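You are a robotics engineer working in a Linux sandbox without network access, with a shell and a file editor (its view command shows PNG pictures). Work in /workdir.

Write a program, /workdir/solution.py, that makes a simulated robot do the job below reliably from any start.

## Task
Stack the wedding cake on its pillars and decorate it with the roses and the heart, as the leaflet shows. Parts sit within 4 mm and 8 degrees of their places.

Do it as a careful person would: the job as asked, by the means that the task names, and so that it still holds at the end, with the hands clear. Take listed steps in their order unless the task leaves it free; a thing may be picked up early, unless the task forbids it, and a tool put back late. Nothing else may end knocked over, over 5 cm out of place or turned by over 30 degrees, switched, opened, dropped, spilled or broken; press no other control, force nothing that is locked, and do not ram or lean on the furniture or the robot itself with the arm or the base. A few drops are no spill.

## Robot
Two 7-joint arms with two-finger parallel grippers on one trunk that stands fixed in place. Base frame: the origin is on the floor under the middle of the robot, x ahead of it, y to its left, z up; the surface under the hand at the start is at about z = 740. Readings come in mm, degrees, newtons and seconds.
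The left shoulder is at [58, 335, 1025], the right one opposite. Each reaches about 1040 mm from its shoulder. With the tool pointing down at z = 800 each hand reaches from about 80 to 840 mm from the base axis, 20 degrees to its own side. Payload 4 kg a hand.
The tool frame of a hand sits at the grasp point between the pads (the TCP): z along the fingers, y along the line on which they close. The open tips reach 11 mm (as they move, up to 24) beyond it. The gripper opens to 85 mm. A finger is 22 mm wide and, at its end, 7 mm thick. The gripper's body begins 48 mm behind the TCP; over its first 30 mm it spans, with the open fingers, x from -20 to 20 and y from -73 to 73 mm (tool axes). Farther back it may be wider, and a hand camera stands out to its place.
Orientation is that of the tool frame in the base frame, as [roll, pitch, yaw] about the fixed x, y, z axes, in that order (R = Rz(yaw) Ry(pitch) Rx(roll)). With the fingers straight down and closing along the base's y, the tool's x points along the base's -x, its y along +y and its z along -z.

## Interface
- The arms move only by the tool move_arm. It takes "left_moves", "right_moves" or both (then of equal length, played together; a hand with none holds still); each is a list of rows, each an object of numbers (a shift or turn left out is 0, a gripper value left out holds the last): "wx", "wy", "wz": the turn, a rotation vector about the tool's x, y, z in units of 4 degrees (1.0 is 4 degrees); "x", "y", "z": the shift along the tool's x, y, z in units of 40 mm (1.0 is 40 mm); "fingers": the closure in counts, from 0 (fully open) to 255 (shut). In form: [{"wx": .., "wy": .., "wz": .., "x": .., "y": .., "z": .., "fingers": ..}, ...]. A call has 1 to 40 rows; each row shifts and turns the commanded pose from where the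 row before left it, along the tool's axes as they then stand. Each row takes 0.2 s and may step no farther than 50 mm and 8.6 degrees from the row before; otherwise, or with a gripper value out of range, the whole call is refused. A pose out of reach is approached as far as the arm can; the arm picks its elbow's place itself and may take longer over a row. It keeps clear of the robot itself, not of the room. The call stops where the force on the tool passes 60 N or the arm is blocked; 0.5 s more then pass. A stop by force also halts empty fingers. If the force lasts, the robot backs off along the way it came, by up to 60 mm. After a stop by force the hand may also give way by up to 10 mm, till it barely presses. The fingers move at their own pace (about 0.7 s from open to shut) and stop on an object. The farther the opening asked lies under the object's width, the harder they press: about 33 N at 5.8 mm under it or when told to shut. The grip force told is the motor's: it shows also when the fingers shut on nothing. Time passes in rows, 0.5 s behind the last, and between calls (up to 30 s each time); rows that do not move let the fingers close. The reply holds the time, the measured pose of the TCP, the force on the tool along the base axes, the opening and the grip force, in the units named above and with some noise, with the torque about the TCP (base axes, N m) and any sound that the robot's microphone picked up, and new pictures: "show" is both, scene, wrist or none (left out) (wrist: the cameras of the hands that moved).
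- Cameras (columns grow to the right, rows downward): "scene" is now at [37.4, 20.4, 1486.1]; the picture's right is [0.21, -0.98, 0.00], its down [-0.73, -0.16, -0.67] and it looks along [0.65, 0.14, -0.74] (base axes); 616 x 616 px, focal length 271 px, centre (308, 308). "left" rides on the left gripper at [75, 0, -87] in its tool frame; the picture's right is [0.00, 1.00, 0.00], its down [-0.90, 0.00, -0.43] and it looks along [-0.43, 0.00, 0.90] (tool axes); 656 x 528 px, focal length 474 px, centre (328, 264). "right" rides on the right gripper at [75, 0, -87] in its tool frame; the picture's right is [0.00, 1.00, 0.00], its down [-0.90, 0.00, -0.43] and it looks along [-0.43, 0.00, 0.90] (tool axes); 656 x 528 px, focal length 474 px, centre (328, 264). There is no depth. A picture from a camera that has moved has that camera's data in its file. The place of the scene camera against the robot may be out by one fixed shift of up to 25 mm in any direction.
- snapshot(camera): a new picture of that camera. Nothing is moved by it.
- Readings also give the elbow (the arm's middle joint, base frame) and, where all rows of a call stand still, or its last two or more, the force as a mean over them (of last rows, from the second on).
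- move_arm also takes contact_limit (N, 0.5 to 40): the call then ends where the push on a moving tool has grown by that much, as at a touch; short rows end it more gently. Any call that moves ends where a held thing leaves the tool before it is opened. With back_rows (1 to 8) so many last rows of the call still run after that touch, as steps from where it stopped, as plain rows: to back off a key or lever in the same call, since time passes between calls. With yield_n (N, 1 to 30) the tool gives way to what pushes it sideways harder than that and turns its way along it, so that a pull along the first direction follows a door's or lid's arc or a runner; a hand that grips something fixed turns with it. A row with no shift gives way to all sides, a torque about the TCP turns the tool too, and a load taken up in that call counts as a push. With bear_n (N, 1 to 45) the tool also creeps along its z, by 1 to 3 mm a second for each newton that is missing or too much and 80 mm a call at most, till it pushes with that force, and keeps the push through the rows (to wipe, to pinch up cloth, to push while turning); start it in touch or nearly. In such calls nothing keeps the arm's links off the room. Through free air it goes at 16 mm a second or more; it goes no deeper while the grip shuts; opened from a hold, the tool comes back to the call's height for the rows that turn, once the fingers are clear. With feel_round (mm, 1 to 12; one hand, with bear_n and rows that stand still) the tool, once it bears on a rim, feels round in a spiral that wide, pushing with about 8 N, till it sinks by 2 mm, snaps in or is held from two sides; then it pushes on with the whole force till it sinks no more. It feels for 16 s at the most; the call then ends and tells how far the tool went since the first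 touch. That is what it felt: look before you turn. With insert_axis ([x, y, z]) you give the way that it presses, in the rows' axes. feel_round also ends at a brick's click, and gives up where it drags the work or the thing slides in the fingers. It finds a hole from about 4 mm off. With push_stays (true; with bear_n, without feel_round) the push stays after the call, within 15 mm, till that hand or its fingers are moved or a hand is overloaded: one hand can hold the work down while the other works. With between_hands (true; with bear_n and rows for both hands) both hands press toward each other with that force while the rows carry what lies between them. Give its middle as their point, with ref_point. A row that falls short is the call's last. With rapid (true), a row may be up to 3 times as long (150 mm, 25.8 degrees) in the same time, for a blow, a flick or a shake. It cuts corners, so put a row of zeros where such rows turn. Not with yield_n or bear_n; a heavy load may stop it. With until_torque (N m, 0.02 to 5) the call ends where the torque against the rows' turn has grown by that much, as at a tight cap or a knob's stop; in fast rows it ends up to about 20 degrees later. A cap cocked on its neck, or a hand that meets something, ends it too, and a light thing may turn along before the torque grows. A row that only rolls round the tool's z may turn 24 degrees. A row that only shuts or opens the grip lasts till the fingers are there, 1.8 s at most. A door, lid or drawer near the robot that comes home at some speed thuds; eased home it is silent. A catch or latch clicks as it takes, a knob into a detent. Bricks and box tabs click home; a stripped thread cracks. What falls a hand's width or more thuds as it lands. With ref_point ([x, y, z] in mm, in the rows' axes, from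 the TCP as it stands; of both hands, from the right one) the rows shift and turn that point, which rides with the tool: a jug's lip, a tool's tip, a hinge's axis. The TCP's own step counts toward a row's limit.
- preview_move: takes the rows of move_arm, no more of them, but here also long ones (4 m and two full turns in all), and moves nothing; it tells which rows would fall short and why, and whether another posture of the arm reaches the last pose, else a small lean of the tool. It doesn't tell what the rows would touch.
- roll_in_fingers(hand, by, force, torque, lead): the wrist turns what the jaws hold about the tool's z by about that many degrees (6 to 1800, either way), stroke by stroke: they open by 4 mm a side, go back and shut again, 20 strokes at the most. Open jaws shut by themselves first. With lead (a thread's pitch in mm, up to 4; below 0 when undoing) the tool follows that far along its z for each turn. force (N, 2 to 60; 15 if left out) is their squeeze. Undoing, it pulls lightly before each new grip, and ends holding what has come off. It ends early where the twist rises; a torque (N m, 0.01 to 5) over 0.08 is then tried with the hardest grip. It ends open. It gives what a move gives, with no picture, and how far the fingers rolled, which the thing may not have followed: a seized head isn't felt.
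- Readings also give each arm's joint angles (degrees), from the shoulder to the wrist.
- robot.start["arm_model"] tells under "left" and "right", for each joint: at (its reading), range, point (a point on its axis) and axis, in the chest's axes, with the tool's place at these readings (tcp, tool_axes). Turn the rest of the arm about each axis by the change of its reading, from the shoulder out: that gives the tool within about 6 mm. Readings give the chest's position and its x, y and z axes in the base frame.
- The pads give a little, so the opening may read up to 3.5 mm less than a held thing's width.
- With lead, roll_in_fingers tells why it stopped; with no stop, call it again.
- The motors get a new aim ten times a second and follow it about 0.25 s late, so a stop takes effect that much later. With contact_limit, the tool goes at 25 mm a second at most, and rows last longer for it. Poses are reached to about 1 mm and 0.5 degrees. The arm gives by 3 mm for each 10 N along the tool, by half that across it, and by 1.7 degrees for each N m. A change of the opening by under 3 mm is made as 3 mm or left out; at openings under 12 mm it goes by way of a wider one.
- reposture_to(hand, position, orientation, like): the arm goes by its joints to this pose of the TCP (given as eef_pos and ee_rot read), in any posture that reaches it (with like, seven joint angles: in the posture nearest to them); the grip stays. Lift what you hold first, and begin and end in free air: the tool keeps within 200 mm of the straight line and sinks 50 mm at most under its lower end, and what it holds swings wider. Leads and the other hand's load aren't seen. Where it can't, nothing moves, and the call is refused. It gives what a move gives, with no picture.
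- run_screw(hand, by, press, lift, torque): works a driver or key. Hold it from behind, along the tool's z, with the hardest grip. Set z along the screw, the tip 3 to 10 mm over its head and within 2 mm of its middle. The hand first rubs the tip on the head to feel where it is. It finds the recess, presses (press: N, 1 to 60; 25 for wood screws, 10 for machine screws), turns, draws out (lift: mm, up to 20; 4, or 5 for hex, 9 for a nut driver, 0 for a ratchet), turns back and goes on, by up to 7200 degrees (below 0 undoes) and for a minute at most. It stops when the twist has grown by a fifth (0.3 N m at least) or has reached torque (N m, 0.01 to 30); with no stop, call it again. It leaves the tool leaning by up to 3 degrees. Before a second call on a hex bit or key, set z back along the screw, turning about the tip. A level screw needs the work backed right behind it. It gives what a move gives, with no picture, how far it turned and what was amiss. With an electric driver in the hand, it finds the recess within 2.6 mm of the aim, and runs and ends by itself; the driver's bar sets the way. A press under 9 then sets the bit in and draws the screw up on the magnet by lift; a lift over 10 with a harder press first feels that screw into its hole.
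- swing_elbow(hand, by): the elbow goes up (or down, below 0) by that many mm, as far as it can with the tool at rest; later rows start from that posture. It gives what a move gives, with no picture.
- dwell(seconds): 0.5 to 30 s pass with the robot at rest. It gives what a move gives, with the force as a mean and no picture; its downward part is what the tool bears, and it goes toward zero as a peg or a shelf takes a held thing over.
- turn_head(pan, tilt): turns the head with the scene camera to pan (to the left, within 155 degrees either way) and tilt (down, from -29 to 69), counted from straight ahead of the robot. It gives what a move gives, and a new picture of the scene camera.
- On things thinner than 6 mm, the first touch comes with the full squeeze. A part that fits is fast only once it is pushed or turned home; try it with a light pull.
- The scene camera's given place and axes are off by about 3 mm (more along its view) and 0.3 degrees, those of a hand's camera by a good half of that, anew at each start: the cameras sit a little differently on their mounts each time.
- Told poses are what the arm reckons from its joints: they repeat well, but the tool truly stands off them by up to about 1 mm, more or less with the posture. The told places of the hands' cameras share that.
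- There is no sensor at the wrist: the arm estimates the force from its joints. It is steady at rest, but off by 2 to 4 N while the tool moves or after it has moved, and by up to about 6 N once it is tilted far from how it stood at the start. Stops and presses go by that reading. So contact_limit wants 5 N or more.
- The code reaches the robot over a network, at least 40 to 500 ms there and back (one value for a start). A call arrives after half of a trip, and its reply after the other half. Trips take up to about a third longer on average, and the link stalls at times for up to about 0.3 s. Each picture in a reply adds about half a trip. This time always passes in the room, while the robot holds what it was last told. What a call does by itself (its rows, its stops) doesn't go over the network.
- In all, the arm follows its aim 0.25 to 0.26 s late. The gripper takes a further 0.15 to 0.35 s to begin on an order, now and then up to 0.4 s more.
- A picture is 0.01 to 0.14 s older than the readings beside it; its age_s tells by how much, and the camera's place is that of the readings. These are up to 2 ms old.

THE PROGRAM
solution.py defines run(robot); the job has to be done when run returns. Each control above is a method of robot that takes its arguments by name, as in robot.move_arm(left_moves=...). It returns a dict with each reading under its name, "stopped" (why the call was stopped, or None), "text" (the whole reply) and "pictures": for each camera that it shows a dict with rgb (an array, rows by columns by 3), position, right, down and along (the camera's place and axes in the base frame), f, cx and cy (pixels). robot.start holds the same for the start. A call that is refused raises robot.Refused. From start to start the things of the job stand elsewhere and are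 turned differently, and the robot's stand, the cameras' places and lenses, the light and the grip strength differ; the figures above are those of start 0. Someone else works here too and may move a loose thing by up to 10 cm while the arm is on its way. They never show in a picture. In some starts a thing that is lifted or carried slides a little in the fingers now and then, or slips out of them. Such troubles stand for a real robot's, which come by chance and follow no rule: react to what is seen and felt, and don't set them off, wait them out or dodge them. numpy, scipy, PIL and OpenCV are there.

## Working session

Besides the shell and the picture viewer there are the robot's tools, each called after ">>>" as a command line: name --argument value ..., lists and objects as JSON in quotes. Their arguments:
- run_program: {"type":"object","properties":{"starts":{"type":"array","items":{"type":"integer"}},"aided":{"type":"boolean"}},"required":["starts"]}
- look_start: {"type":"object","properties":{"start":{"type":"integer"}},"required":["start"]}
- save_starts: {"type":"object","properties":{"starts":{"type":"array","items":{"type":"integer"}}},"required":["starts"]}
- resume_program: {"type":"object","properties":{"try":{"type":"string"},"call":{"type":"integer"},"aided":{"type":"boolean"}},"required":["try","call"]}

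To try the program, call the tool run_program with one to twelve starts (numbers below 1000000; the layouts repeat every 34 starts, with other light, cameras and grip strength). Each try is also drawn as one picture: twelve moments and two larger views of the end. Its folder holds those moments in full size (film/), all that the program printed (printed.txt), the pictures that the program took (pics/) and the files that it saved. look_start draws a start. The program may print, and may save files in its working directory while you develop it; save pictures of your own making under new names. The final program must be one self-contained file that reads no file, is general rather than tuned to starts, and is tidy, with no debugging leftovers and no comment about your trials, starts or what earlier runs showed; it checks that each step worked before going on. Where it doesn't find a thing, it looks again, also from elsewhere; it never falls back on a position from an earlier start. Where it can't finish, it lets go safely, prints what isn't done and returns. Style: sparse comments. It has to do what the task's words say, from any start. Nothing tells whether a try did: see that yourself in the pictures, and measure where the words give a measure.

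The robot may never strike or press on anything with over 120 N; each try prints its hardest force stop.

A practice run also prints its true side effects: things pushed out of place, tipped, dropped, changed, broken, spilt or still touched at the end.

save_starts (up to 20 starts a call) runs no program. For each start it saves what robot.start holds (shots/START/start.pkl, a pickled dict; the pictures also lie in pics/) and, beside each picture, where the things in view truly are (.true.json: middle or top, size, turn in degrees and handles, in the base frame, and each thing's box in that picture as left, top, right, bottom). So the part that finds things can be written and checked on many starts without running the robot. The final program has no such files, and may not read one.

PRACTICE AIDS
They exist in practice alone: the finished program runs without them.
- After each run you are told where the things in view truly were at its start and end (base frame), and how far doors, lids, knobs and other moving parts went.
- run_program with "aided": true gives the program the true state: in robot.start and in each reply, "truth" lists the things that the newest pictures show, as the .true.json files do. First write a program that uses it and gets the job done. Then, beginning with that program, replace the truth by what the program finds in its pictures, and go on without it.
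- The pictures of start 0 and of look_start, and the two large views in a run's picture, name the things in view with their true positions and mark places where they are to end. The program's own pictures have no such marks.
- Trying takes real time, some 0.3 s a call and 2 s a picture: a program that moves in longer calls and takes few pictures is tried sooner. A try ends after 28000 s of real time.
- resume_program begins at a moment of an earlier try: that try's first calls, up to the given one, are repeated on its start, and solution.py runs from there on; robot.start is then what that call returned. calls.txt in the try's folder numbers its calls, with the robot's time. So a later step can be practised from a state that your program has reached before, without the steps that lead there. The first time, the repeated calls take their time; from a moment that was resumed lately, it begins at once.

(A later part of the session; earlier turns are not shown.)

```bash
cd /workdir/dev; cat src/b_vision.py
```

```text
# Seeing

def log_colour(picture):
    return np.log(cv2.GaussianBlur(picture["rgb"].astype(np.float32), (0, 0), 0.7) + 4)


def colour_cast(picture):
    """Most of a picture taken from above shows the grey table."""
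    usable = (picture["rgb"].max(2) < 250) & (picture["rgb"].min(2) > 50)
    colour = log_colour(picture)[usable]
    return np.median(colour - colour[:, 1:2], axis=0)


def blobs(mask, least, most):
    count, labels, stats, _ = cv2.connectedComponentsWithStats(mask.astype(np.uint8))
    found = []
    for label in range(1, count):
        x, y, w, h, area = stats[label]
        if least <= area <= most and x > 0 and y > 0 and x + w < mask.shape[1] and y + h < mask.shape[0]:
            rows, cols = np.nonzero(labels[y:y + h, x:x + w] == label)
            found.append(np.c_[cols + x, rows + y].astype(float))
    return found


class View:
    """A picture of the left hand's camera. Mount is the camera's true pose in the tool frame."""

    def __init__(self, picture, mount, cast):
        axes = np.stack([picture["right"], picture["down"], picture["along"]], 1)
        R = Rotation.from_matrix(axes @ CAMERA_AXES.T).as_matrix()
        self.tool = Pose(picture["position"] - R @ CAMERA_AT, R)
        self.eye = self.tool @ mount
        self.f, self.centre = picture["f"], np.array([picture["cx"], picture["cy"]]) - 0.5
        colour = log_colour(picture) - cast
        self.light = colour.mean(2)
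        self.yellow = colour[..., 1] - colour[..., 2]
        self.red = colour[..., 0] - colour[..., 1] - self.yellow

    def project(self, points):
        local = (points - self.eye.p) @ self.eye.R
        return local[..., :2] / local[..., 2:] * self.f + self.centre

    def on_plane(self, pixels, z):
        rays = np.insert((np.atleast_2d(pixels) - self.centre) / self.f, 2, 1, axis=1) @ self.eye.R.T
        return self.eye.p + rays * (z - self.eye.p[2]) / np.minimum(rays[:, 2:], -1e-3)

    def scale(self, point):
        """Millimetres to a pixel at that point."""
        return (point - self.eye.p) @ self.eye.R[:, 2] / self.f

    def sample(self, channel, points):
        pixels = self.project(points).astype(np.float32).reshape(-1, points.shape[-2], 2)
        return cv2.remap(channel, pixels, None, cv2.INTER_LINEAR).reshape(points.shape[:-1] + channel.shape[2:])

    def slopes(self, blur):
        """How brightness and colour change to the right and downward."""
        smooth = cv2.GaussianBlur(np.dstack([self.light, self.yellow + self.red]), (0, 0), blur)
        return np.dstack([cv2.Sobel(smooth, -1, 1, 0), cv2.Sobel(smooth, -1, 0, 1)]) * blur / 3

    @cached_property
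    def blobs(self):
        around = cv2.morphologyEx(self.light, cv2.MORPH_CLOSE, np.ones((55, 55), np.uint8))
        golden = cv2.morphologyEx(self.yellow, cv2.MORPH_TOPHAT, np.ones((33, 33), np.uint8))
        red = cv2.morphologyEx(np.uint8(self.red > 0.24), cv2.MORPH_CLOSE, np.ones((3, 3), np.uint8))
        return {"dark": blobs((self.light < around - 0.53) & (self.red < 0.2), 6, 2500),
                "gold": blobs((golden > 0.21) & (self.light > np.log(38)), 3, 900),
                "red": blobs(red, 80, 40000)}

    def spots(self, look, size, z):
        """Pixels and places, at height z, of the blobs that have this look and radius."""
        found = []
        for blob in self.blobs[look]:
            pixel = blob.mean(0)
            point = self.on_plane(pixel, z)[0]
            if look == "dark":
                narrow, wide = 2 * np.sqrt(np.abs(np.linalg.eigvalsh(np.cov(self.on_plane(blob, z)[:, :2].T))))
                fits = abs(wide - size - 0.3) < 0.85 and narrow > 0.72 * wide
            else:
                slant = np.cos(np.arctan(np.linalg.norm(pixel - self.centre) / self.f))
                share = np.sqrt(len(blob) / np.pi * slant) * self.scale(point) / size
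                fits = 0.5 < share < 1.7 if look == "gold" else 0.8 < share < 1.15
            if fits:
                found.append((pixel, point))
        return found


@dataclass
class Match:
    view: View
    mark: Mark
    pixel: np.ndarray
    point: np.ndarray

    def misfit(self, place):
        point = place.at(self.mark.point)
        doubt = {"dark": 0.3, "gold": 0.45, "red": 1.5}[self.mark.look]
        return (self.view.project(point) - self.pixel) * self.view.scale(point) / doubt


def agreeing(matches, place):
    """The matches that agree with this place, one for each mark in each view, and their score."""
    points = place.at([match.mark.point for match in matches])
    eyes = np.array([match.view.eye.p for match in matches])
    rays = np.array([match.point for match in matches]) - eyes
    gaps = np.linalg.norm(np.cross(points - eyes, rays), axis=1) / np.linalg.norm(rays, axis=1)
    best = {}
    for k in np.nonzero(gaps < 4)[0]:
        match, key = matches[k], (id(matches[k].view), id(matches[k].mark))
        if match.mark.look == "gold" and ahead(bearing(points[k] - place.p)) @ rays[k] > -0.2 * np.linalg.norm(rays[k]):
            continue
        if gaps[k] < best.get(key, (4 if match.mark.look == "red" else 2.6,))[0]:
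            best[key] = (gaps[k], match)
    return [match for _, match in best.values()], sum(1 - gap / 10 for gap, _ in best.values())


def has_ribbon(view, stand, place):
    toward = bearing(view.eye.p - place.p)
    points = np.array([place.p + ahead(toward + a) * stand.radius + z * UP
                       for z in (19, 23, 27) for a in range(-60, 61, 20)])
    return (view.sample(view.red, points).reshape(3, -1).max(0) > 0.12).sum() >= 3


def ribbon_shift(view, stand, place):
    """How much higher than expected the top of the tier's ribbon shows."""
    heights, toward = np.arange(10, 45, 0.25), bearing(view.eye.p - place.p)
    points = np.array([place.p + ahead(toward + a) * stand.radius + heights[:, None] * UP for a in range(-20, 21, 5)])
    red = np.median(view.sample(view.red, points), axis=0)
    return heights[red > max(0.12, red.max() / 2)].max(initial=0) - 29.2


def pairings(views, stand, guess):
    """Every blob with every mark of the stand that it may be."""
    level = stand.level if guess is None else guess.p[2]
    matches, spots = [], {}
    for view, mark in product(views, stand.marks()):
        key = (id(view), mark.look, mark.size, mark.point[2])
        if key not in spots:
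            spots[key] = view.spots(mark.look, mark.size, level + mark.point[2])
        matches += [Match(view, mark, pixel, point) for pixel, point in spots[key]
                    if guess is None or np.linalg.norm((point - guess.p)[:2]) < 2 * stand.radius + 130]
    return matches


def in_place(view, stand):
    """Whether the view, which may be a grazing one, shows the stand where it is thought to be."""
    matches = pairings([view], stand, stand.place)
    count = len(agreeing(matches, stand.place)[0]) if matches else 0
    return count + (stand.beads > 0 and has_ribbon(view, stand, stand.place)) >= 2


def identify(views, stand, guess, others=()):
    """The stand's place and the matches that show it. Of places that fit alike, the one nearest the guess is taken."""
    level = stand.level if guess is None else guess.p[2]
    matches = pairings(views, stand, guess)
    old_yaw = 0 if guess is None else guess.yaw
    places = [(old_yaw, match, match) for match in matches]
    for a, b in combinations(matches, 2):
        wanted, seen = (b.mark.point - a.mark.point)[:2], (b.point - a.point)[:2]
        if np.hypot(*wanted) > 15 and abs(np.hypot(*wanted) - np.hypot(*seen)) < 3:
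            places.append((bearing(seen) - bearing(wanted), a, b))
    best = (0, None, [])
    for yaw, a, b in places:
        place = upright((a.point + b.point - turn("z", yaw) @ (a.mark.point + b.mark.point)) / 2, yaw)
        place.p[2] = level
        if any(np.linalg.norm((place.p - other.place.p)[:2]) < other.radius + stand.radius for other in others):
            continue
        found, score = agreeing(matches, place)
        swung = abs(wrap(yaw - old_yaw))
        score -= swung / 150
        if guess is None or np.linalg.norm((place.p - guess.p)[:2]) > 12 or swung > 12:
            enough = len(found) >= 4 or (len(stand.sites) == 1 and any(match.mark.site for match in found))
            if not enough or (stand.beads and len(found) < 6 and not has_ribbon(views[0], stand, place)):
                continue
            score -= 0.9
        if score > best[0]:
            best = (score, place, found)
    return best[1:]


def refine(matches, place, level, slack, firm):
    """The place that fits the matches best. Slack says how far height and tilt may be off;
    a firm place is given up only as far as the matches demand."""
    def changed(q):
        return Pose(place.p + q[:3], Rotation.from_rotvec(q[3:], degrees=True).as_matrix() @ place.R)

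    def misfits(q):
        expected = [*(q[:2] / (1.5 if firm else 20)), (place.p[2] + q[2] - level) / slack,
                    *(q[3:5] / (0.3 * slack)), q[5] / (1.2 if firm else 5)]
        return np.concatenate([*(match.misfit(changed(q)) for match in matches), expected])

    result = changed(least_squares(misfits, np.zeros(6), loss="soft_l1", f_scale=1.5).x)
    return result if slack > 2 else upright(result.p, result.yaw)


def fit_mount(view):
    """The camera's pose on the hand, from the edges of the open fingers, and the misfit in pixels."""
    def find(edge, span):
        pixels = view.project(view.tool.at(edge))
        inside = view.project(view.tool.at([5, 1.05 * edge[0, 1], 0]))
        normal = (pixels[-1] - pixels[0])[::-1] * [1, -1]
        normal *= np.sign(normal @ (pixels[7] - inside)) / np.linalg.norm(normal)
        steps = np.arange(-span, span, 0.25)
        across = (pixels[:, None] + steps[:, None] * normal).astype(np.float32)
        profile = np.median(cv2.remap(np.exp(view.light), across, None, cv2.INTER_LINEAR), axis=0)
        slope = np.gradient(profile).clip(1e-3)
        weights = slope ** 2 * (np.abs(steps - steps[np.argmax(slope / profile)]) < 2.5)
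        return edge[7], pixels[7] + normal * np.average(steps, weights=weights), normal

    def misfits(at):
        view.eye = view.tool @ Pose(at, CAMERA_AXES)
        return np.array([(view.project(view.tool.at(point)) - pixel) @ normal for point, pixel, normal in found])

    edges = [np.linspace(start, end, 15) * [1, side * OPEN / 2, 1] for side in (1, -1)
             for start, end in (((-11, 1, -20), (-11, 1, 2)), ((-6, 1, 10.8), (7, 1, 10.8)))]
    at = CAMERA_AT
    for span in (28, 8):
        found = [find(edge, span) for edge in edges]
        at = least_squares(misfits, at, loss="soft_l1", f_scale=0.5).x
        misfit = np.abs(misfits(at)).max()
    return Pose(at, CAMERA_AXES), misfit


def fit_outline(view, strokes, guess, pivot, drop, rise, pitch, roll=0):
    """The pose at which the strokes lie best on edges in the picture, and how well, from 0 to 1.
    It may lie lower or higher than the guess, and pitched or rolled about the height of the pivot."""
    def cost(trials, slopes):
        R = Rotation.from_euler("xy", trials[:, 3:], degrees=True).as_matrix()
        points = guess.at((strokes - pivot * UP) @ R.transpose(0, 2, 1)[:, None] + pivot * UP + trials[:, None, None, :3])
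        along = np.gradient(view.project(points), axis=2)
        along /= np.linalg.norm(along, axis=3, keepdims=True)
        change = view.sample(slopes, points.reshape(len(trials), -1, 3)).reshape(*points.shape[:3], 4)
        edges = np.linalg.norm((change[..., :2] * along[..., 1:] - change[..., 2:] * along[..., :1]).mean(2), axis=2)
        return np.abs(trials) @ [0.006, 0.006, 0.002, 0.002, 0.002] - (edges / (edges + 0.08)).mean(1)

    depth, coarse = min(pitch, 4), 2 if roll else 1
    soft, sharp = view.slopes(1.6), view.slopes(0.8)
    trials = grid(np.linspace(-depth, depth, 5), [0], np.arange(-drop, rise, 0.4 * coarse),
                  np.arange(-roll, roll + 1, 2), np.arange(-pitch, pitch + 1, coarse))
    costs = np.concatenate([cost(part, soft) for part in np.array_split(trials, len(trials) // 2000 + 1)])
    trials = trials[np.argsort(costs)[:80]]
    trials += np.random.default_rng(0).normal(size=trials.shape) * [0.3, 0.3, 0, 0.3, 0]
    bounds = [(-1.5 * depth, 1.5 * depth), (-2, 2), (-drop, rise), (-roll - 2, roll + 2), (-pitch, pitch)]
    best = differential_evolution(lambda q: cost(q.T, sharp), bounds, strategy="rand1bin", maxiter=40, tol=1e-3,
                                  mutation=(0.4, 0.8), recombination=0.95, seed=0, polish=False, init=trials,
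                                  updating="deferred", vectorized=True)
    x, y, z, rolled, pitched = best.x * [1, bool(roll), 1, bool(roll), 1]
    return guess @ Pose([x, y, z + pivot], turn("xy", [rolled, pitched])) @ Pose(-pivot * UP), -best.fun


def fit_hold(view, kind, tool):
    """The tool's pose on the part in its fingers, which may have slid."""
    guess, pivot = view.tool @ tool.inverse(), tool.at([0, 0, 12])[2]
    near, wide = ((3, 3, 0), (10, 6, 0)) if kind in ROSES else ((3, 3, 2), (20, 12, 24, 14 * (kind is HEART)))
    (near, near_score), (wide, wide_score) = (fit_outline(view, kind.outline, guess, pivot, *limits)
                                              for limits in (near, wide))
    part, tip = wide if wide_score > near_score + 0.04 else near, Pose([0, 0, -kind.spike])
    return part.inverse() @ view.tool if (part @ tip).distance(guess @ tip) > 2 else tool


def hole_shows(view, hole, size):
    return any(np.linalg.norm(point - hole) < 2.5 for _, point in view.spots("dark", size, hole[2]))


def standing(view, stand, site):
    """Whether a part is seen to stand in this hole."""
    kind, hole = site.kind, stand.hole(site)
    if kind in ROSES:
        return (view.sample(view.red, hole + ring(0.6 * kind.radius, 0.6 * kind.height, 12)) > 0.24).sum() >= 11
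    guess = upright(hole, stand.place.yaw if kind is HEART else bearing(hole - view.eye.p))
    return fit_outline(view, kind.outline[kind.outline[:, 0, 2] > 0], guess, 0, 2, 5, 2)[1] > 0.45
```

```bash
cd /workdir/dev; cat src/c_moving.py src/z_dev.py
```

```text
# Moving

POSTURE = [-5, 18, -35, 85, 10, 84, 147]
PLATE = 71.3
LIFTER_SLOPE = 35


def row(a, b):
    values = [*(a.R.T @ (b.p - a.p) / 40), *(a.turn_to(b) / 4)]
    return dict(zip(("x", "y", "z", "wx", "wy", "wz"), map(float, values)))


def rows(path):
    return [row(a, b) for a, b in zip(path, path[1:])]


def closure(opening):
    return int(np.clip(round((OPEN - opening) / OPEN * 255), 0, 255))


def through(stops, step):
    return stops[:1] + [pose for a, b in zip(stops, stops[1:]) for pose in line(a, b, step)[1:]]


def routes(start, goal):
    """Ways from start to goal, shortest first: straight, or raised and drawn back toward the robot."""
    found = []
    for rise, back, late in product((0, 40, 90, 150, 220, 300, 380), (0, 70, 150, 240), (False, True)):
        level = min(start.p[2], goal.p[2]) + rise
        limit = max(max(start.p[0], goal.p[0]) - back, 330)
        first, last = (Pose([min(end.p[0], limit), end.p[1], max(end.p[2], level)], end.R) for end in (start, goal))
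        stops = [start, first, last, goal]
        if late:
            stops[1:3] = Pose([*start.p[:2], first.p[2]], start.R), first, last, Pose([*goal.p[:2], last.p[2]], goal.R)
        stops = stops[:1] + [b for a, b in zip(stops, stops[1:]) if a.distance(b) > 0 or a.R is not b.R]
        found.append((sum(a.distance(b) + 10 for a, b in zip(stops, stops[1:])), stops))
    return [stops for _, stops in sorted(dict(found).items())]


def is_free(stops, points, columns, hand, wanted):
    """Whether the route is in reach and keeps the wanted margin, which may shrink toward its ends."""
    ends = [(end, clearance(end.at(points), columns)) for end in (stops[0], stops[-1])]
    reach = min(12, *(spare_reach(end, hand) for end, _ in ends))
    for pose in through(stops, 14)[1:-1]:
        margin = min(wanted, *(room + 0.15 * pose.distance(end) - 1 for end, room in ends))
        if spare_reach(pose, hand) < reach or clearance(pose.at(points), columns) < margin:
            return False
    return True


class Arms:
    """The robot's controls. Moves return why they were stopped, or None."""

    def __init__(self, robot):
        self.robot, self.state = robot, robot.start

    def pose(self, hand="left"):
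        return Pose(self.state[f"{hand}_eef_pos"], turn("xyz", self.state[f"{hand}_ee_rot"]))

    def width(self, hand="left"):
        return self.state[f"{hand}_grip_width"]

    def send(self, paths, opening, options):
        moves = {f"{hand}_moves": rows(path) + [{}] * 3 for hand, path in paths.items()}
        first = next(iter(moves.values()))
        if opening is not None:
            first[0]["fingers"] = closure(opening)
        for k in range(0, len(first), 40):
            self.state = self.robot.move_arm(**{name: part[k:k + 40] for name, part in moves.items()}, **options)
            if self.state["stopped"]:
                break
        return self.state["stopped"]

    def play(self, paths, opening=None, **options):
        """A light grip may be told as lost while it holds; the move goes on unless the fingers have shut further."""
        for _ in range(8):
            hand, path = next(iter(paths.items()))
            width = self.width(hand)
            stopped = self.send(paths, opening, options)
            if "left the tool" not in (stopped or "") or self.width(hand) < width - 3:
                break
            pose = self.pose(hand)
            nearest = np.argmin([pose.distance(other) + np.linalg.norm(pose.turn_to(other)) for other in path])
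            paths = {hand: [pose, *path[nearest:]]}
        return stopped

    def go(self, goal, step, hand="left", **options):
        return self.play({hand: line(self.pose(hand), goal, step)}, **options)

    def shift(self, by, step, hand="left", **options):
        return self.go(self.pose(hand).moved(by), step, hand, **options)

    def lower(self, goal, step, point=(0, 0, 0), hand="left", **options):
        """Brings a point of the tool over its goal and then straight there. The wrist, which has play, keeps still."""
        pose = self.pose(hand)
        way = goal.at(point) - pose.at(point)
        over = pose.moved([way[0], way[1], np.clip(way[2], -1, 1)])
        return self.play({hand: through([pose, over, pose.moved(way)], step)}, **options)

    def grip(self, opening):
        self.state = self.robot.move_arm(left_moves=[{"fingers": closure(opening)}])

    def wait(self, seconds):
        self.state = self.robot.dwell(seconds=seconds)

    def squeeze(self):
        return np.mean([self.robot.dwell(seconds=0.5)["left_gripper_force"] for _ in range(3)])

    def reposture(self, pose, hand):
        orientation = Rotation.from_matrix(pose.R).as_euler("xyz", degrees=True)
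        self.state = self.robot.reposture_to(hand=hand, position=pose.p.tolist(), orientation=orientation.tolist(),
                                             like=POSTURE)

    def can_follow(self, stops, hand):
        reply = self.robot.preview_move(**{f"{hand}_moves": rows(stops)})
        return f"{hand} hand would fall short" not in reply

    def picture(self):
        return self.robot.snapshot(camera="left")["pictures"]["left"]


class Lifters:
    """Both hands wide open, each with its lower finger as a ramp under the middle tier's plate.
    Across is the direction from the right hand to the left, and gap how far each is drawn back."""

    def __init__(self, centre, across, gap):
        self.centre, self.across, self.gap = centre, across, gap

    def poses(self):
        slope = np.radians(LIFTER_SLOPE)
        level = 1 + 7.5 * np.cos(slope)
        radius = PLATE - (11 - level) / np.tan(slope) + self.gap
        poses = {}
        for hand, side in (("left", 1), ("right", -1)):
            R = turn("z", self.across - 90) @ turn("x", side * (LIFTER_SLOPE - 90)) @ DOWN
            edge = self.centre + side * radius * ahead(self.across) + level * UP
            poses[hand] = Pose(edge - R @ [0, side * OPEN / 2, fingertip(OPEN)], R @ turn("z", 90 + 90 * side))
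        return poses

    def move(self, arms, centre, gap, step, across=None, **options):
        a, b = np.r_[self.centre, self.across, self.gap], np.r_[centre, across or self.across, gap]
        count = int(np.ceil(1.6 * max(np.linalg.norm((b - a) * [1, 1, 1, 4, 1]) / step, 2)))
        shares = (1 - np.cos(np.linspace(0, np.pi, count + 1))) / 2
        poses = [Lifters(q[:3], *q[3:]).poses() for q in a + shares[:, None] * (b - a)]
        stopped = arms.play({hand: [pose[hand] for pose in poses] for hand in SHOULDER}, **options)
        self.centre, self.across, self.gap = b[:3], *b[3:]
        if stopped:
            self.centre = self.centre + arms.pose().p - poses[-1]["left"].p
        return stopped


# ---- development hooks ----
import pickle, time, traceback
np.set_printoptions(precision=1, suppress=True, linewidth=200)
_D = dict(n=0, pic=0, truth=[], log=[], last={}, job=None, tag='')
_LOG = open('dev.txt', 'w')
_NAME = {"bottom tier": "bottom cake tier", "middle tier": "middle cake tier", "small tier": "small cake tier"}


def _say(*a):
    print('[c%d t%.0f]' % (_D['n'], _D.get('t', 0)), *a, flush=True, file=_LOG)


class _Proxy:
    def __init__(s, robot):
        s._r, s.start, s.Refused = robot, robot.start, robot.Refused

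    def __getattr__(s, name):
        def call(**kw):
            r = getattr(s._r, name)(**kw)
            _D['n'] += 1
            _D['t'] = r.get('t', _D.get('t', 0))
            if r.get('truth'): _D['truth'] = r['truth']
            if r.get('pictures'):
                _D['pic'] += 1
            if name == 'preview_move' and 'short' in r['text']: _say('preview:', r['text'][:200])
            if r.get('stopped'): _say('STOP', r['stopped'][:110], 'F', r.get('left_force'), 'w', r.get('left_grip_width'))
            for k in r:
                if 'sound' in k.lower() or 'hear' in k.lower(): _say('SOUND', k, r[k])
            _D['log'].append(dict(n=_D['n'], pic=_D['pic'], name=name, tag=_D['tag'], kw={k: v for k, v in kw.items() if 'moves' not in k},
                                  reply={k: v for k, v in r.items() if k not in ('pictures', 'text')},
                                  cam={c: {a: b for a, b in p.items() if a != 'rgb'} for c, p in (r.get('pictures') or {}).items()},
                                  mount=(_D['job'].mount.p, _D['job'].mount.R) if _D['job'] else None))
            return r
        return call


def _wrap(cls, name, after=None, before=None):
    f = getattr(cls, name)
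    def g(self, *a, **k):
        if before: before(self, *a, **k)
        r = f(self, *a, **k)
        if after: after(self, r, *a, **k)
        return r
    setattr(cls, name, g)


def _after_update(job, m, stand, views, slack=0.5):
    err = ''
    for t in _D['truth']:
        if t['name'] == _NAME.get(stand.name) and stand.place is not None:
            err = 'err %s yaw %.1f' % (stand.place.p - [*t['centre'][:2], t['foot_top_z'][0]], wrap(stand.place.yaw - t['yaw'] - 90))
    if stand.name == 'rack' and stand.place is not None:
        e = [np.array(stand.hole(s)[:2]) - t['centre'][:2] for s in stand.sites if s.filled for t in _D['truth']
             if np.hypot(*(stand.hole(s)[:2] - t['centre'][:2])) < 12 and t['foot_top_z'][0] < 762]
        if e: err = 'err %s' % np.mean(e, 0)
    _say(' upd', stand.name, ''.join(x.mark.look[0] for x in m), None if stand.place is None else '%s %.1f' % (stand.place.p, stand.place.yaw), err, ('tilt %.1f' % stand.place.tilt) if slack > 2 and m else '')


def _after_look(job, view):
    tool = view.tool
    for t in _D['truth']:
        c = tool.inverse().at(t['centre'])
        if np.linalg.norm(c) < (110 if 'middle' in t['name'] else 60 if 'heart' in t['name'] else 45) and ('carry' in _D['tag'] if 'middle' in t['name'] else job.hold or 'small' in _D['tag']) and 'bottom' not in t['name']:
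            _say('   hand', t['name'], c, 'tilt', t['tilt'], 'yaw', t['yaw'], 'at', t['centre'], 'w', job.arms.width(), job.arms.state['left_gripper_force'])


def _tagger(name):
    def before(job, *a, **k):
        _D['tag'] = name + ' ' + ' '.join(getattr(x, 'name', '') or (('%d,%d' % (x.u, x.v)) if hasattr(x, 'u') else '') for x in a)
        _say('==', _D['tag'])
    return before


_wrap(Job, '__init__', lambda job, r, *a: _D.update(job=job))
_wrap(Job, 'update', _after_update)
_wrap(Job, 'look', _after_look)
for _n in ('take', 'insert', 'trace', 'push_middle', 'carry_middle', 'bring_small', 'seated'):
    _wrap(Job, _n, before=_tagger(_n))
_wrap(Job, 'calibrate', lambda job, r: _say('mount', job.mount.p - CAMERA_AT))
_run = run
_print = print


def print(*a, **k):
    if 'file' not in k: _say('PRINT', *a)
    _print(*a, **k)


_fit_hold = fit_hold


def fit_hold(view, kind, tool):
    new = _fit_hold(view, kind, tool)
    if new is not tool: _say('REFIT', kind.name, (tool @ new.inverse()).at([0, 0, -kind.spike]) + [0, 0, kind.spike], 'pitch', tool.turn_to(new))
    return new




_ribbon_shift = ribbon_shift


def ribbon_shift(*a):
    r = _ribbon_shift(*a)
    _say('   ribbon %.1f' % r)
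    return r


_hole_shows = hole_shows


def hole_shows(*a):
    r = _hole_shows(*a)
    if r != ('small' in _D['tag'] and 'bring' in _D['tag']): _say('HOLE SHOWS', r)
    return r


def run(robot):
    t0 = time.process_time()
    try:
        _run(_Proxy(robot))
    except Exception:
        traceback.print_exc()
    print(_D['tag'])
    _say('cpu', time.process_time() - t0)
    pickle.dump(_D['log'], open('log.pkl', 'wb'))
```

```bash
cd /workdir/dev; cat src/d_job.py
```

```text
# The job

TRIES = 7
PARKED = {"right": Pose([330, -450, 1100], DOWN), "left": Pose([450, 480, 1130], leaning(35, 0))}
SEARCH = [np.array([x, y, TABLE + 50]) for x, y in
          ((530, -70), (560, 420), (680, 400), (600, 180), (440, 420), (440, 150), (640, -100), (720, 100), (620, 520))]
# Columns that stand for the kit to the left of the work.
KEEP_OUT = [(x, y, 45, TABLE + top) for x in range(550, 780, 40) for y, top in ((660, 45), (695, 125))]
SMALL_GRIPS = [Pose([-0.5, 0, 41], leaning(0, lean)) for lean in (8, 20)]
SMALL_WIDTH = 47


def viewpoint(target, heading, lean, distance):
    """The tool's pose from which the camera sees the target clear of the fingers."""
    R = leaning(heading, lean)
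    return Pose(target - R @ (CAMERA_AT + CAMERA_AXES @ [0, -0.14, 0.99] * distance), R)


def pusher(centre, heading, gap=0):
    """The left hand upright behind the middle tier's plate, its fingers 56 apart."""
    return upright(centre, heading) @ Pose([76.6 + gap, 0, 3 + fingertip(56)], DOWN)


def beneath(place):
    """Where the lifters are clear of the middle tier's plate."""
    return place.p - (4 if place.p[2] > TABLE + 5 else 0) * UP


@dataclass
class Hold:
    """The tool's pose on what it holds, points on that thing's outside, and the hole that it came from."""
    tool: Pose
    points: np.ndarray
    home: Site = None


class Job:
    def __init__(self, robot):
        self.arms, self.troubles = Arms(robot), (Trouble, robot.Refused)
        self.rack, self.bottom, self.middle, self.small = self.stands = make_stands()
        self.mount = Pose(CAMERA_AT, CAMERA_AXES)
        self.cast = colour_cast(robot.start["pictures"]["left"])
        self.hold, self.failures, self.chance = None, 0, np.random.default_rng(0)

    def steps(self):
        return [("finding the tiers and the rack", lambda: self.persist(self.survey)),
                ("the large rose", lambda: self.fill(self.bottom, LARGE_ROSE)),
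                ("the small roses", lambda: self.fill(self.bottom, ROSE)),
                ("the long pillars", lambda: self.fill(self.bottom, LONG_PILLAR)),
                ("the middle tier", lambda: self.persist(self.stack, self.middle, self.bottom, self.bring_middle)),
                ("the short pillars", lambda: self.fill(self.middle, SHORT_PILLAR)),
                ("the small tier", lambda: self.persist(self.stack, self.small, self.middle, self.bring_small)),
                ("the heart", lambda: self.fill(self.small, HEART))]

    def persist(self, step, *arguments):
        """Tries a step till it works, each time anew from the parking places."""
        for self.failures in range(TRIES):
            try:
                return step(*arguments)
            except self.troubles as trouble:
                if self.failures == TRIES - 1:
                    raise
                print(f"Trying again: {trouble}.")
                self.withdraw()

    def choose(self, options, lack):
        """The best of these scored options; the more often the step has failed, the more the choice varies."""
        if not options:
            raise Trouble(lack)
        return max(options, key=lambda option: option[0] + self.chance.normal(0, 0.6 * self.failures))[1]

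    # Getting about

    def known(self, but=None):
        return [stand for stand in self.stands if stand.place and stand is not but]

    def columns(self, but=None, table=True):
        found = [column for stand in self.known(but) for column in stand.columns()]
        return np.array(found + KEEP_OUT + [(0, 0, 5000, TABLE if table else 0)])

    def follow(self, goal, hand, opening=None, step=45, carried=None):
        """Goes by the shortest free route that the arm can follow, and says whether there was one."""
        widths = {round(self.arms.width(hand)), round(opening or self.arms.width(hand))}
        load = [self.hold.tool.inverse().at(self.hold.points)] if self.hold and hand == "left" else []
        points, columns = np.vstack([*map(hand_points, widths), *load]), self.columns(carried)
        free = (stops for margin, stops in product((22, 7), routes(self.arms.pose(hand), goal))
                if is_free(stops, points, columns, hand, margin))
        for stops in islice(free, 6):
            if self.arms.can_follow(stops, hand):
                stopped = self.arms.play({hand: through(stops, step)}, opening)
                if stopped or self.arms.pose(hand).distance(goal) > 8:
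                    raise Trouble(f"the {hand} hand did not get there ({stopped})")
                return True
        return False

    def travel(self, goal, hand="left", opening=None):
        """Goes to the goal, if need be by way of the parking place, to turn the wrist or change the posture."""
        for _ in range(4):
            swing = winding(goal) - winding(self.arms.pose()) if hand == "left" else 0
            if abs(swing) < 130 and self.follow(goal, hand, opening):
                return
            stop = PARKED[hand]
            if hand == "left":
                stop = Pose(stop.p, leaning(facing(stop.p) + winding(goal) - swing + np.clip(swing / 2, -120, 120), 0))
            if not self.follow(stop, hand) and self.arms.pose(hand).p[2] < 1160:
                break
            self.arms.reposture(stop, hand)
        raise Trouble(f"there is no free way for the {hand} hand")

    def withdraw(self):
        """Raises the hands off the work and parks them."""
        away = [hand for hand, parked in PARKED.items() if self.arms.pose(hand).distance(parked) > 8]
        for hand in away:
            self.arms.shift(np.clip(1170 - self.arms.pose(hand).p[2], 0, 90) * UP, 15, hand)
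        for hand in away:
            with suppress(*self.troubles):
                self.travel(PARKED[hand], hand)
                self.arms.reposture(PARKED[hand], hand)

    # Looking

    def look(self):
        return View(self.arms.picture(), self.mount, self.cast)

    def look_at(self, target, distance, lean=10, aside=5):
        poses = [viewpoint(target, facing(target) + aside + turned, lean + more, distance)
                 for turned, more in product(range(0, 100, 20), range(0, 50, 4))]
        self.travel(max(poses, key=lambda pose: (min(spare_reach(pose), 20), not cramped(pose))))
        return self.look()

    def update(self, stand, views, slack=0.5):
        """Corrects the stand's place from these views and returns the marks that they show."""
        others = [other for other in self.known(stand) if other.level == stand.level and other.radius > stand.radius]
        place, matches = identify(views, stand, stand.place, others)
        if matches:
            firm = slack < 1 and stand.place is not None and place.near(stand.place)
            stand.place = refine(matches, stand.place if firm else place, stand.level, slack, firm)
        return matches

    def confirm(self, stand, view):
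        """Corrects the stand's place from a close view, which has to show it about where it was."""
        before = stand.place
        if not self.update(stand, [view]) or not stand.place.near(before):
            raise Trouble(f"the {stand.name} is not where it was")

    def inspect(self, stand):
        views = (self.look_at(stand.top(), 200 + stand.radius, 15, aside) for aside in (5, 30, 55))
        return stand.place is not None and any(len(self.update(stand, [view])) >= 2 for view in views)

    def locate(self, stand):
        """Looks closely at the stand, and searches for it if it is not where it was."""
        if self.inspect(stand):
            return
        if stand.place and self.update(stand, [self.look_at(stand.top(), 380)]) and self.inspect(stand):
            return
        for spot in SEARCH if stand.level == TABLE else []:
            stand.place = None
            view = self.look_at(spot, 400)
            for missing in self.stands:
                if missing.place is None:
                    self.update(missing, [view])
            if self.inspect(stand):
                return
        raise Trouble(f"the {stand.name} is not to be seen")

    def calibrate(self):
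        """Finds how the hand camera sits on its mount."""
        for spot in SEARCH:
            mount, misfit = fit_mount(self.look())
            if misfit < 0.8 and np.linalg.norm(mount.p - CAMERA_AT) < 6:
                self.mount = mount
                return
            self.look_at(spot, 400)
        raise Trouble("the camera does not see the fingers clearly")

    def survey(self):
        for hand, parked in PARKED.items():
            self.arms.reposture(parked, hand)
        self.calibrate()
        self.update(self.bottom, [View(self.arms.robot.start["pictures"]["left"], self.mount, self.cast)])
        for stand in self.stands:
            self.locate(stand)

    # Roses, pillars and the heart

    def best_hold(self, stand, sites, tools):
        """The roomiest way to hold a part at one of the sites: site, heading and the tool's pose on the part."""
        found = []
        for site in sites:
            kind, hole = site.kind, stand.hole(site)
            columns = np.vstack([self.columns(stand), *stand.columns(body=False, without=site)])
            asides = [stand.place.yaw - facing(hole)] if kind is HEART else range(3, 70, 6)
            for aside, (rank, tool) in product(asides, enumerate(tools)):
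                pose = upright(hole, facing(hole) + aside) @ tool
                room = clearance(pose.at(hand_points(kind.opening)), columns)
                reach = spare_reach(pose.moved((kind.height + 20) * UP))
                if room > 1.5 and reach > 0:
                    score = min(room, 10) + min(reach, 40) / 5 - abs(aside - 12) / 25 - 1.5 * rank
                    found.append((score, (site, facing(hole) + aside, tool)))
        return self.choose(found, f"there is no room for the hand at the {stand.name}")

    def holding(self, kind):
        return -4 < self.arms.width() - kind.width < 7

    def look_at_held(self):
        """Takes a picture, and from it how the part now sits in the fingers."""
        kind, view = self.hold.home.kind, self.look()
        if not self.holding(kind):
            raise Trouble(f"the {kind.name} has left the fingers")
        self.hold.tool = fit_hold(view, kind, self.hold.tool)
        return view

    def take(self, kind):
        """Draws a part from the rack."""
        def gripping(up):
            return upright(rack.hole(site) + up * UP, heading) @ tool

        rack, arms = self.rack, self.arms
        self.locate(rack)
        sites = [site for site in rack.sites if site.kind is kind and site.filled]
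        site, heading, tool = self.best_hold(rack, sites, kind.tools())
        self.travel(gripping(kind.height + 15), opening=kind.opening)
        before = rack.place
        if self.update(rack, [self.look()]) and not rack.place.near(before):
            raise Trouble("the rack is not where it was")
        if arms.lower(gripping(4), 12, contact_limit=7) or arms.lower(gripping(0), 4, contact_limit=7):
            raise Trouble(f"the hand met something on its way to the {kind.name}")
        arms.grip(kind.width - 6)
        if abs(arms.width() - kind.width) > 3:
            arms.grip(kind.opening)
            raise Trouble(f"the fingers did not close on the {kind.name}")
        pose = arms.pose()
        self.hold, site.filled = Hold(tool, kind.points(), site), False
        if arms.shift((kind.spike + 8) * UP, 8):
            raise Trouble(f"the {kind.name} did not come out of the rack")
        self.travel(pose.moved((kind.spike + 70) * UP - 30 * ahead(heading)))
        before = rack.place
        if self.update(rack, [self.look()]) and rack.place.near(before):
            held = upright(rack.hole(site), heading).inverse() @ pose
            self.hold.tool = Pose(held.p * [1, 0, 1], leaning(0, np.degrees(np.arcsin(held.R[0, 2]))))
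        self.look_at_held()

    def insert(self, stand, site):
        """Sets the held part into the hole and lets go."""
        def placing(up, back=0, aside=0):
            return upright(stand.hole(site), heading) @ Pose([-back, aside, up]) @ self.hold.tool

        kind, arms = site.kind, self.arms
        _, heading, _ = self.best_hold(stand, [site], [self.hold.tool])
        self.travel(placing(kind.spike + 55, 90, 25 if kind is HEART else 0))
        if not self.update(stand, [self.look_at_held()]):
            self.locate(stand)
            raise Trouble(f"the {stand.name} is not where it was")
        for back in (0, 0, 2, -2):
            tool = self.hold.tool
            self.travel(placing(kind.spike + 20))
            self.confirm(stand, self.look_at_held())
            tip = tool.inverse().at([0, 0, -kind.spike])
            if self.hold.tool is not tool:
                continue
            for up, step in ((kind.spike + 3, 5), (kind.spike - 5, 1.5), (1.5, 4)):
                if arms.lower(placing(up, back), step, tip, contact_limit=6):
                    break
            height = arms.pose().p[2] - placing(0).p[2]
            if height < kind.spike - 10 and not hole_shows(self.look(), stand.hole(site), kind.hole):
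                break
            arms.shift((kind.spike + 20 - height) * UP, 8)
        else:
            raise Trouble(f"the {kind.name} does not go into its hole")
        arms.grip(kind.opening)
        site.filled = True
        arms.go(placing(kind.height + 15), 12)
        if not standing(self.look(), stand, site):
            raise Trouble(f"the {kind.name} is not seen in its hole")
        self.hold = None

    def trace(self, stand, site):
        """Looks for a part that has left the fingers: in its hole, and where it came from."""
        for owner, hole in ((stand, site), (self.rack, self.hold.home)):
            target = owner.hole(hole) + hole.kind.height / 2 * UP
            hole.filled = any(standing(self.look_at(target, 220, 30, aside), owner, hole) for aside in (5, 25, 45))
            if hole.filled:
                self.hold = None
                return
        raise Trouble(f"the {site.kind.name} is lost")

    def fill_site(self, stand, site):
        if self.hold and not self.holding(site.kind):
            self.trace(stand, site)
        if not site.filled:
            if not self.hold:
                self.take(site.kind)
            self.insert(stand, site)

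    def fill(self, stand, kind):
        sites = [site for site in stand.sites if site.kind is kind]
        for site in sorted(sites, key=lambda site: -np.linalg.norm((stand.hole(site) - SHOULDER["left"])[:2])):
            self.persist(self.fill_site, stand, site)

    # The tiers

    def seated(self, tier, seat):
        """Looks from two sides whether a tier that was set on its pillars sits there."""
        views = [self.look_at(tier.top(), 200, lean, aside) for lean, aside in ((30, 50), (25, 5))]
        if len(self.update(tier, views, slack=6)) < 4 and not self.inspect(tier):
            tier.place, tier.level = None, TABLE
            return False
        if tier.place.distance(seat) > 3.2 or tier.place.tilt > 2.5 or abs(wrap(tier.place.yaw - seat.yaw)) > 6:
            return False
        tier.place = upright([*tier.place.p[:2], seat.p[2]], tier.place.yaw)
        return True

    def stack(self, tier, base, bring):
        if self.hold or tier.level == TABLE or not self.seated(tier, base.seat()):
            bring()
            tier.place, tier.level = base.seat(), base.seat().p[2]
            if not self.seated(tier, base.seat()):
                raise Trouble(f"the {tier.name} does not sit on its pillars")

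    def lifting_room(self, centre, across):
        """How well both hands fit at the middle tier if it stands there; below zero they do not."""
        columns, spare = self.columns(self.middle, table=False), []
        for gap, up in ((0, 0), (15, 0), (30, 80)):
            for hand, pose in Lifters(centre + up * UP, across, gap).poses().items():
                spare += [spare_reach(pose, hand) - 12, clearance(pose.at(hand_points(OPEN)), columns) - 10]
        return min(spare)

    def lifting_line(self, start, goal):
        """The best direction from the right hand to the left for carrying the tier between these places."""
        swing = wrap(goal.yaw - start.yaw)
        options = []
        for across in range(65, 116, 5):
            room = min(self.lifting_room(start.p, across), self.lifting_room(goal.p, across + swing))
            if room > 0 and 65 <= across + swing <= 115:
                options.append((min(room, 25) - abs(across + swing / 2 - 88) / 3, across))
        return self.choose(options, "") if options else None

    def push_middle(self):
        """Draws the middle tier toward the robot, to where there is room for both hands."""
        tier, arms = self.middle, self.arms
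        centre, columns = tier.place.p, self.columns(tier, table=False)
        options = []
        for aside, length in product(range(3, 75, 6), range(30, 300, 15)):
            heading = facing(centre) + aside
            goal = centre - length * ahead(heading)
            if goal[0] < 370 or heading < facing(goal) + 2:
                continue
            start = pusher(centre, heading, 6)
            way = np.linspace(centre, goal, 12)
            room = min(clearance(start.at(hand_points(56)), columns), clearance(way, columns) - PLATE,
                       spare_reach(start.moved(80 * UP)))
            ease = min(self.lifting_room(goal, across) for across in (75, 100)) if room > 3 else 0
            if ease > 0:
                options.append((min(room, 15) + min(ease, 20) / 2 - length / 20, (heading, length)))
        heading, length = self.choose(options, "there is no way to draw the middle tier into the open")
        self.travel(pusher(centre, heading, 6).moved(80 * UP), opening=56)
        for up in (52, 0):
            self.confirm(tier, self.look())
            if arms.lower(pusher(tier.place.p, heading, 6).moved(up * UP), 4, contact_limit=7):
                raise Trouble("the hand met something behind the middle tier")
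        tier.place = tier.place.moved(-length * ahead(heading))
        arms.go(pusher(tier.place.p, heading), 6)
        arms.go(pusher(tier.place.p, heading, 8), 8)
        arms.shift(80 * UP, 20)

    def reach_under_middle(self, across):
        tier, arms = self.middle, self.arms
        hands = Lifters(tier.place.p + 80 * UP, across, 30)
        for hand, pose in hands.poses().items():
            self.travel(pose, hand, OPEN)
        if tier.level == TABLE:
            self.confirm(tier, self.look())
        for up, gap in ((58, 26), (38, 22), (20, 17), (4, 12)):
            stopped = hands.move(arms, beneath(tier.place) + up * UP, gap, 4, contact_limit=7)
            if stopped or not in_place(self.look(), tier):
                hands.move(arms, hands.centre + 10 * UP, gap + 8, 6)
                raise Trouble("the middle tier is not where it was")
        hands.centre = beneath(tier.place)
        for hand, pose in hands.poses().items():
            arms.lower(pose, 3, (0, -OPEN / 2, 11), hand)
        return hands

    def carry_middle(self, goal, across):
        """Lifts the tier between both hands and sets it down at the goal, or back if something is amiss."""
        def over(place):
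            return hands.move(arms, [*place.p[:2], top], -1, 12, across + wrap(place.yaw - start.yaw))

        def carried():
            view = self.look()
            roses = [site for site in self.bottom.sites if site.kind is ROSE]
            on_cake = hands.centre[2] > TABLE + 100 and np.linalg.norm((hands.centre - self.bottom.place.p)[:2]) < 10
            return (has_ribbon(view, tier, Pose(hands.centre))
                    and (not on_cake or any(standing(view, self.bottom, site) for site in roses)))

        tier, arms = self.middle, self.arms
        hands = self.reach_under_middle(across)
        start = tier.place
        top = max(start.p[2], goal.p[2]) + 22
        hands.move(arms, hands.centre, -1, 2)
        hands.move(arms, start.p + 12 * UP, -1, 2)
        arrived = not over(start) and carried() and not over(goal) and carried()
        if not arrived:
            over(start)
        tier.place = goal if arrived else start
        hands.move(arms, tier.place.p + 10 * UP, -1, 4 if arrived else 12)
        hands.move(arms, beneath(tier.place), -1, 2, **{} if arrived else {"contact_limit": 8})
        hands.move(arms, hands.centre, 17, 3)
        if not arrived:
            raise Trouble("the middle tier was not carried to its place")
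        self.withdraw()

    def bring_middle(self):
        tier = self.middle
        for _ in range(4):
            for stand in (self.bottom, self.small, tier) if tier.level == TABLE else ():
                self.locate(stand)
            seat = self.bottom.seat()
            turned = upright(tier.place.p, seat.yaw)
            if across := self.lifting_line(tier.place, seat):
                return self.carry_middle(seat, across)
            if abs(wrap(seat.yaw - tier.place.yaw)) > 8 and (across := self.lifting_line(tier.place, turned)):
                self.carry_middle(turned, across)
            else:
                self.push_middle()
        raise Trouble("there is no room for both hands at the middle tier")

    def small_hold(self, seat):
        """The roomiest way to take the small tier, such that the wrist can also set it down: heading and grip."""
        tier, options = self.small, []
        swing = wrap(seat.yaw - tier.place.yaw)
        columns = self.columns(tier, table=False) if tier.level == TABLE else np.array(KEEP_OUT)
        right, left = sorted((facing(tier.place.p), facing(seat.p) - swing))
        for heading, (rank, grip) in product(np.arange(left + 6, right + 315, 8), enumerate(SMALL_GRIPS)):
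            at_seat = upright(seat.p + 30 * UP, heading + swing) @ grip
            poses = [upright(tier.place.p, heading) @ Pose([-back, 0, up]) @ grip
                     for back, up in ((0, 0), (30, 0), (60, 70), (0, 60))]
            room = min(clearance(np.vstack([pose.at(hand_points(OPEN)) for pose in poses]), columns),
                       *(spare_reach(pose) - 5 for pose in [*poses, at_seat]))
            if room > 3:
                options.append((min(room, 15) - min(heading - left, 80) / 10 - 3 * rank, (heading, grip)))
        return self.choose(options, "there is no room for the hand at the small tier")

    def take_small(self, heading, grip):
        """Takes the small tier with a squeeze too light to mark it."""
        def gripping(back, up):
            return upright(tier.place.p, heading) @ Pose([-back, 0, up]) @ grip

        tier, arms = self.small, self.arms
        self.travel(gripping(60, 70), opening=OPEN)
        for back, up in ((50, 52), (42, 34), (36, 17), (30, 0), (4, 0), (0, 0)):
            if up > 20 and tier.level == TABLE:
                self.confirm(tier, self.look())
            elif back and not in_place(self.look(), tier):
                raise Trouble("the small tier is not where it was")
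            if arms.lower(gripping(back, up), 4, contact_limit=7):
                raise Trouble("the hand met something on its way to the small tier")
        arms.grip(SMALL_WIDTH)
        arms.wait(1)
        self.hold = Hold(tier.place.inverse() @ arms.pose(), np.vstack([ring(41, 0, 16), ring(41, 14, 16)]))
        arms.shift(24 * UP, 4)

    def small_hangs_straight(self):
        """Finds from its ribbon whether the held tier has slid; if so, its hole has to agree."""
        view, tier = self.look(), self.small
        slid = ribbon_shift(view, tier, view.tool @ self.hold.tool.inverse())
        if abs(slid) > 1.5:
            tool = self.hold.tool.moved(-slid * UP)
            if not hole_shows(view, (view.tool @ tool.inverse()).at(tier.height * UP), HEART.hole):
                return False
            self.hold.tool = tool
        return True

    def carry_small(self, place, back=0):
        pose = place @ self.hold.tool
        return self.follow(pose.moved(30 * UP + back * ahead(pose.yaw)), "left", step=20, carried=self.small)

    def set_small_down(self, place):
        arms, pose = self.arms, place @ self.hold.tool
        arms.lower(pose.moved(12 * UP), 5)
        arms.lower(pose.moved(0.5 * UP), 2)
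        arms.grip(OPEN)
        self.hold = None
        arms.shift(50 * UP + 15 * ahead(pose.yaw), 10)

    def bring_small(self):
        tier = self.small
        if not self.hold:
            for stand in (self.middle, tier) if tier.level == TABLE else ():
                self.locate(stand)
            self.take_small(*self.small_hold(self.middle.seat()))
        seat = self.middle.seat()
        if (self.small_hangs_straight() and self.carry_small(seat, 45) and in_place(self.look(), self.middle)
                and self.carry_small(seat) and self.small_hangs_straight()):
            return self.set_small_down(seat)
        if self.arms.squeeze() < 0.9:
            self.hold, tier.place, tier.level = None, seat, seat.p[2]
            raise Trouble("the small tier has left the fingers")
        if self.carry_small(tier.place):
            self.set_small_down(tier.place)
        raise Trouble("the small tier was not carried to its place")

    # The end

    def leave(self):
        """Returns what is still in the fingers to the rack, or lays it on the table, and parks the hands."""
        self.withdraw()
        if self.hold and self.hold.home and self.holding(self.hold.home.kind):
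            with suppress(*self.troubles):
                self.insert(self.rack, self.hold.home)
            self.withdraw()
        if self.hold and (not self.hold.home or self.holding(self.hold.home.kind)):
            columns = self.columns(table=False)
            spot = max(grid([400], range(0, 400, 50), [TABLE]), key=lambda spot: clearance(spot[None], columns))
            with suppress(*self.troubles):
                self.travel(upright(spot + 70 * UP, facing(spot) + 10) @ self.hold.tool)
                self.arms.shift(-70 * UP, 3, contact_limit=6)
                self.arms.grip(OPEN)
            self.hold = None
            self.withdraw()


def run(robot):
    job = Job(robot)
    steps = job.steps()
    for k, (_, step) in enumerate(steps):
        try:
            step()
        except job.troubles as trouble:
            print(f"Stopped: {trouble}. Not done: {', '.join(name for name, _ in steps[k:])}.")
            break
    job.leave()
```

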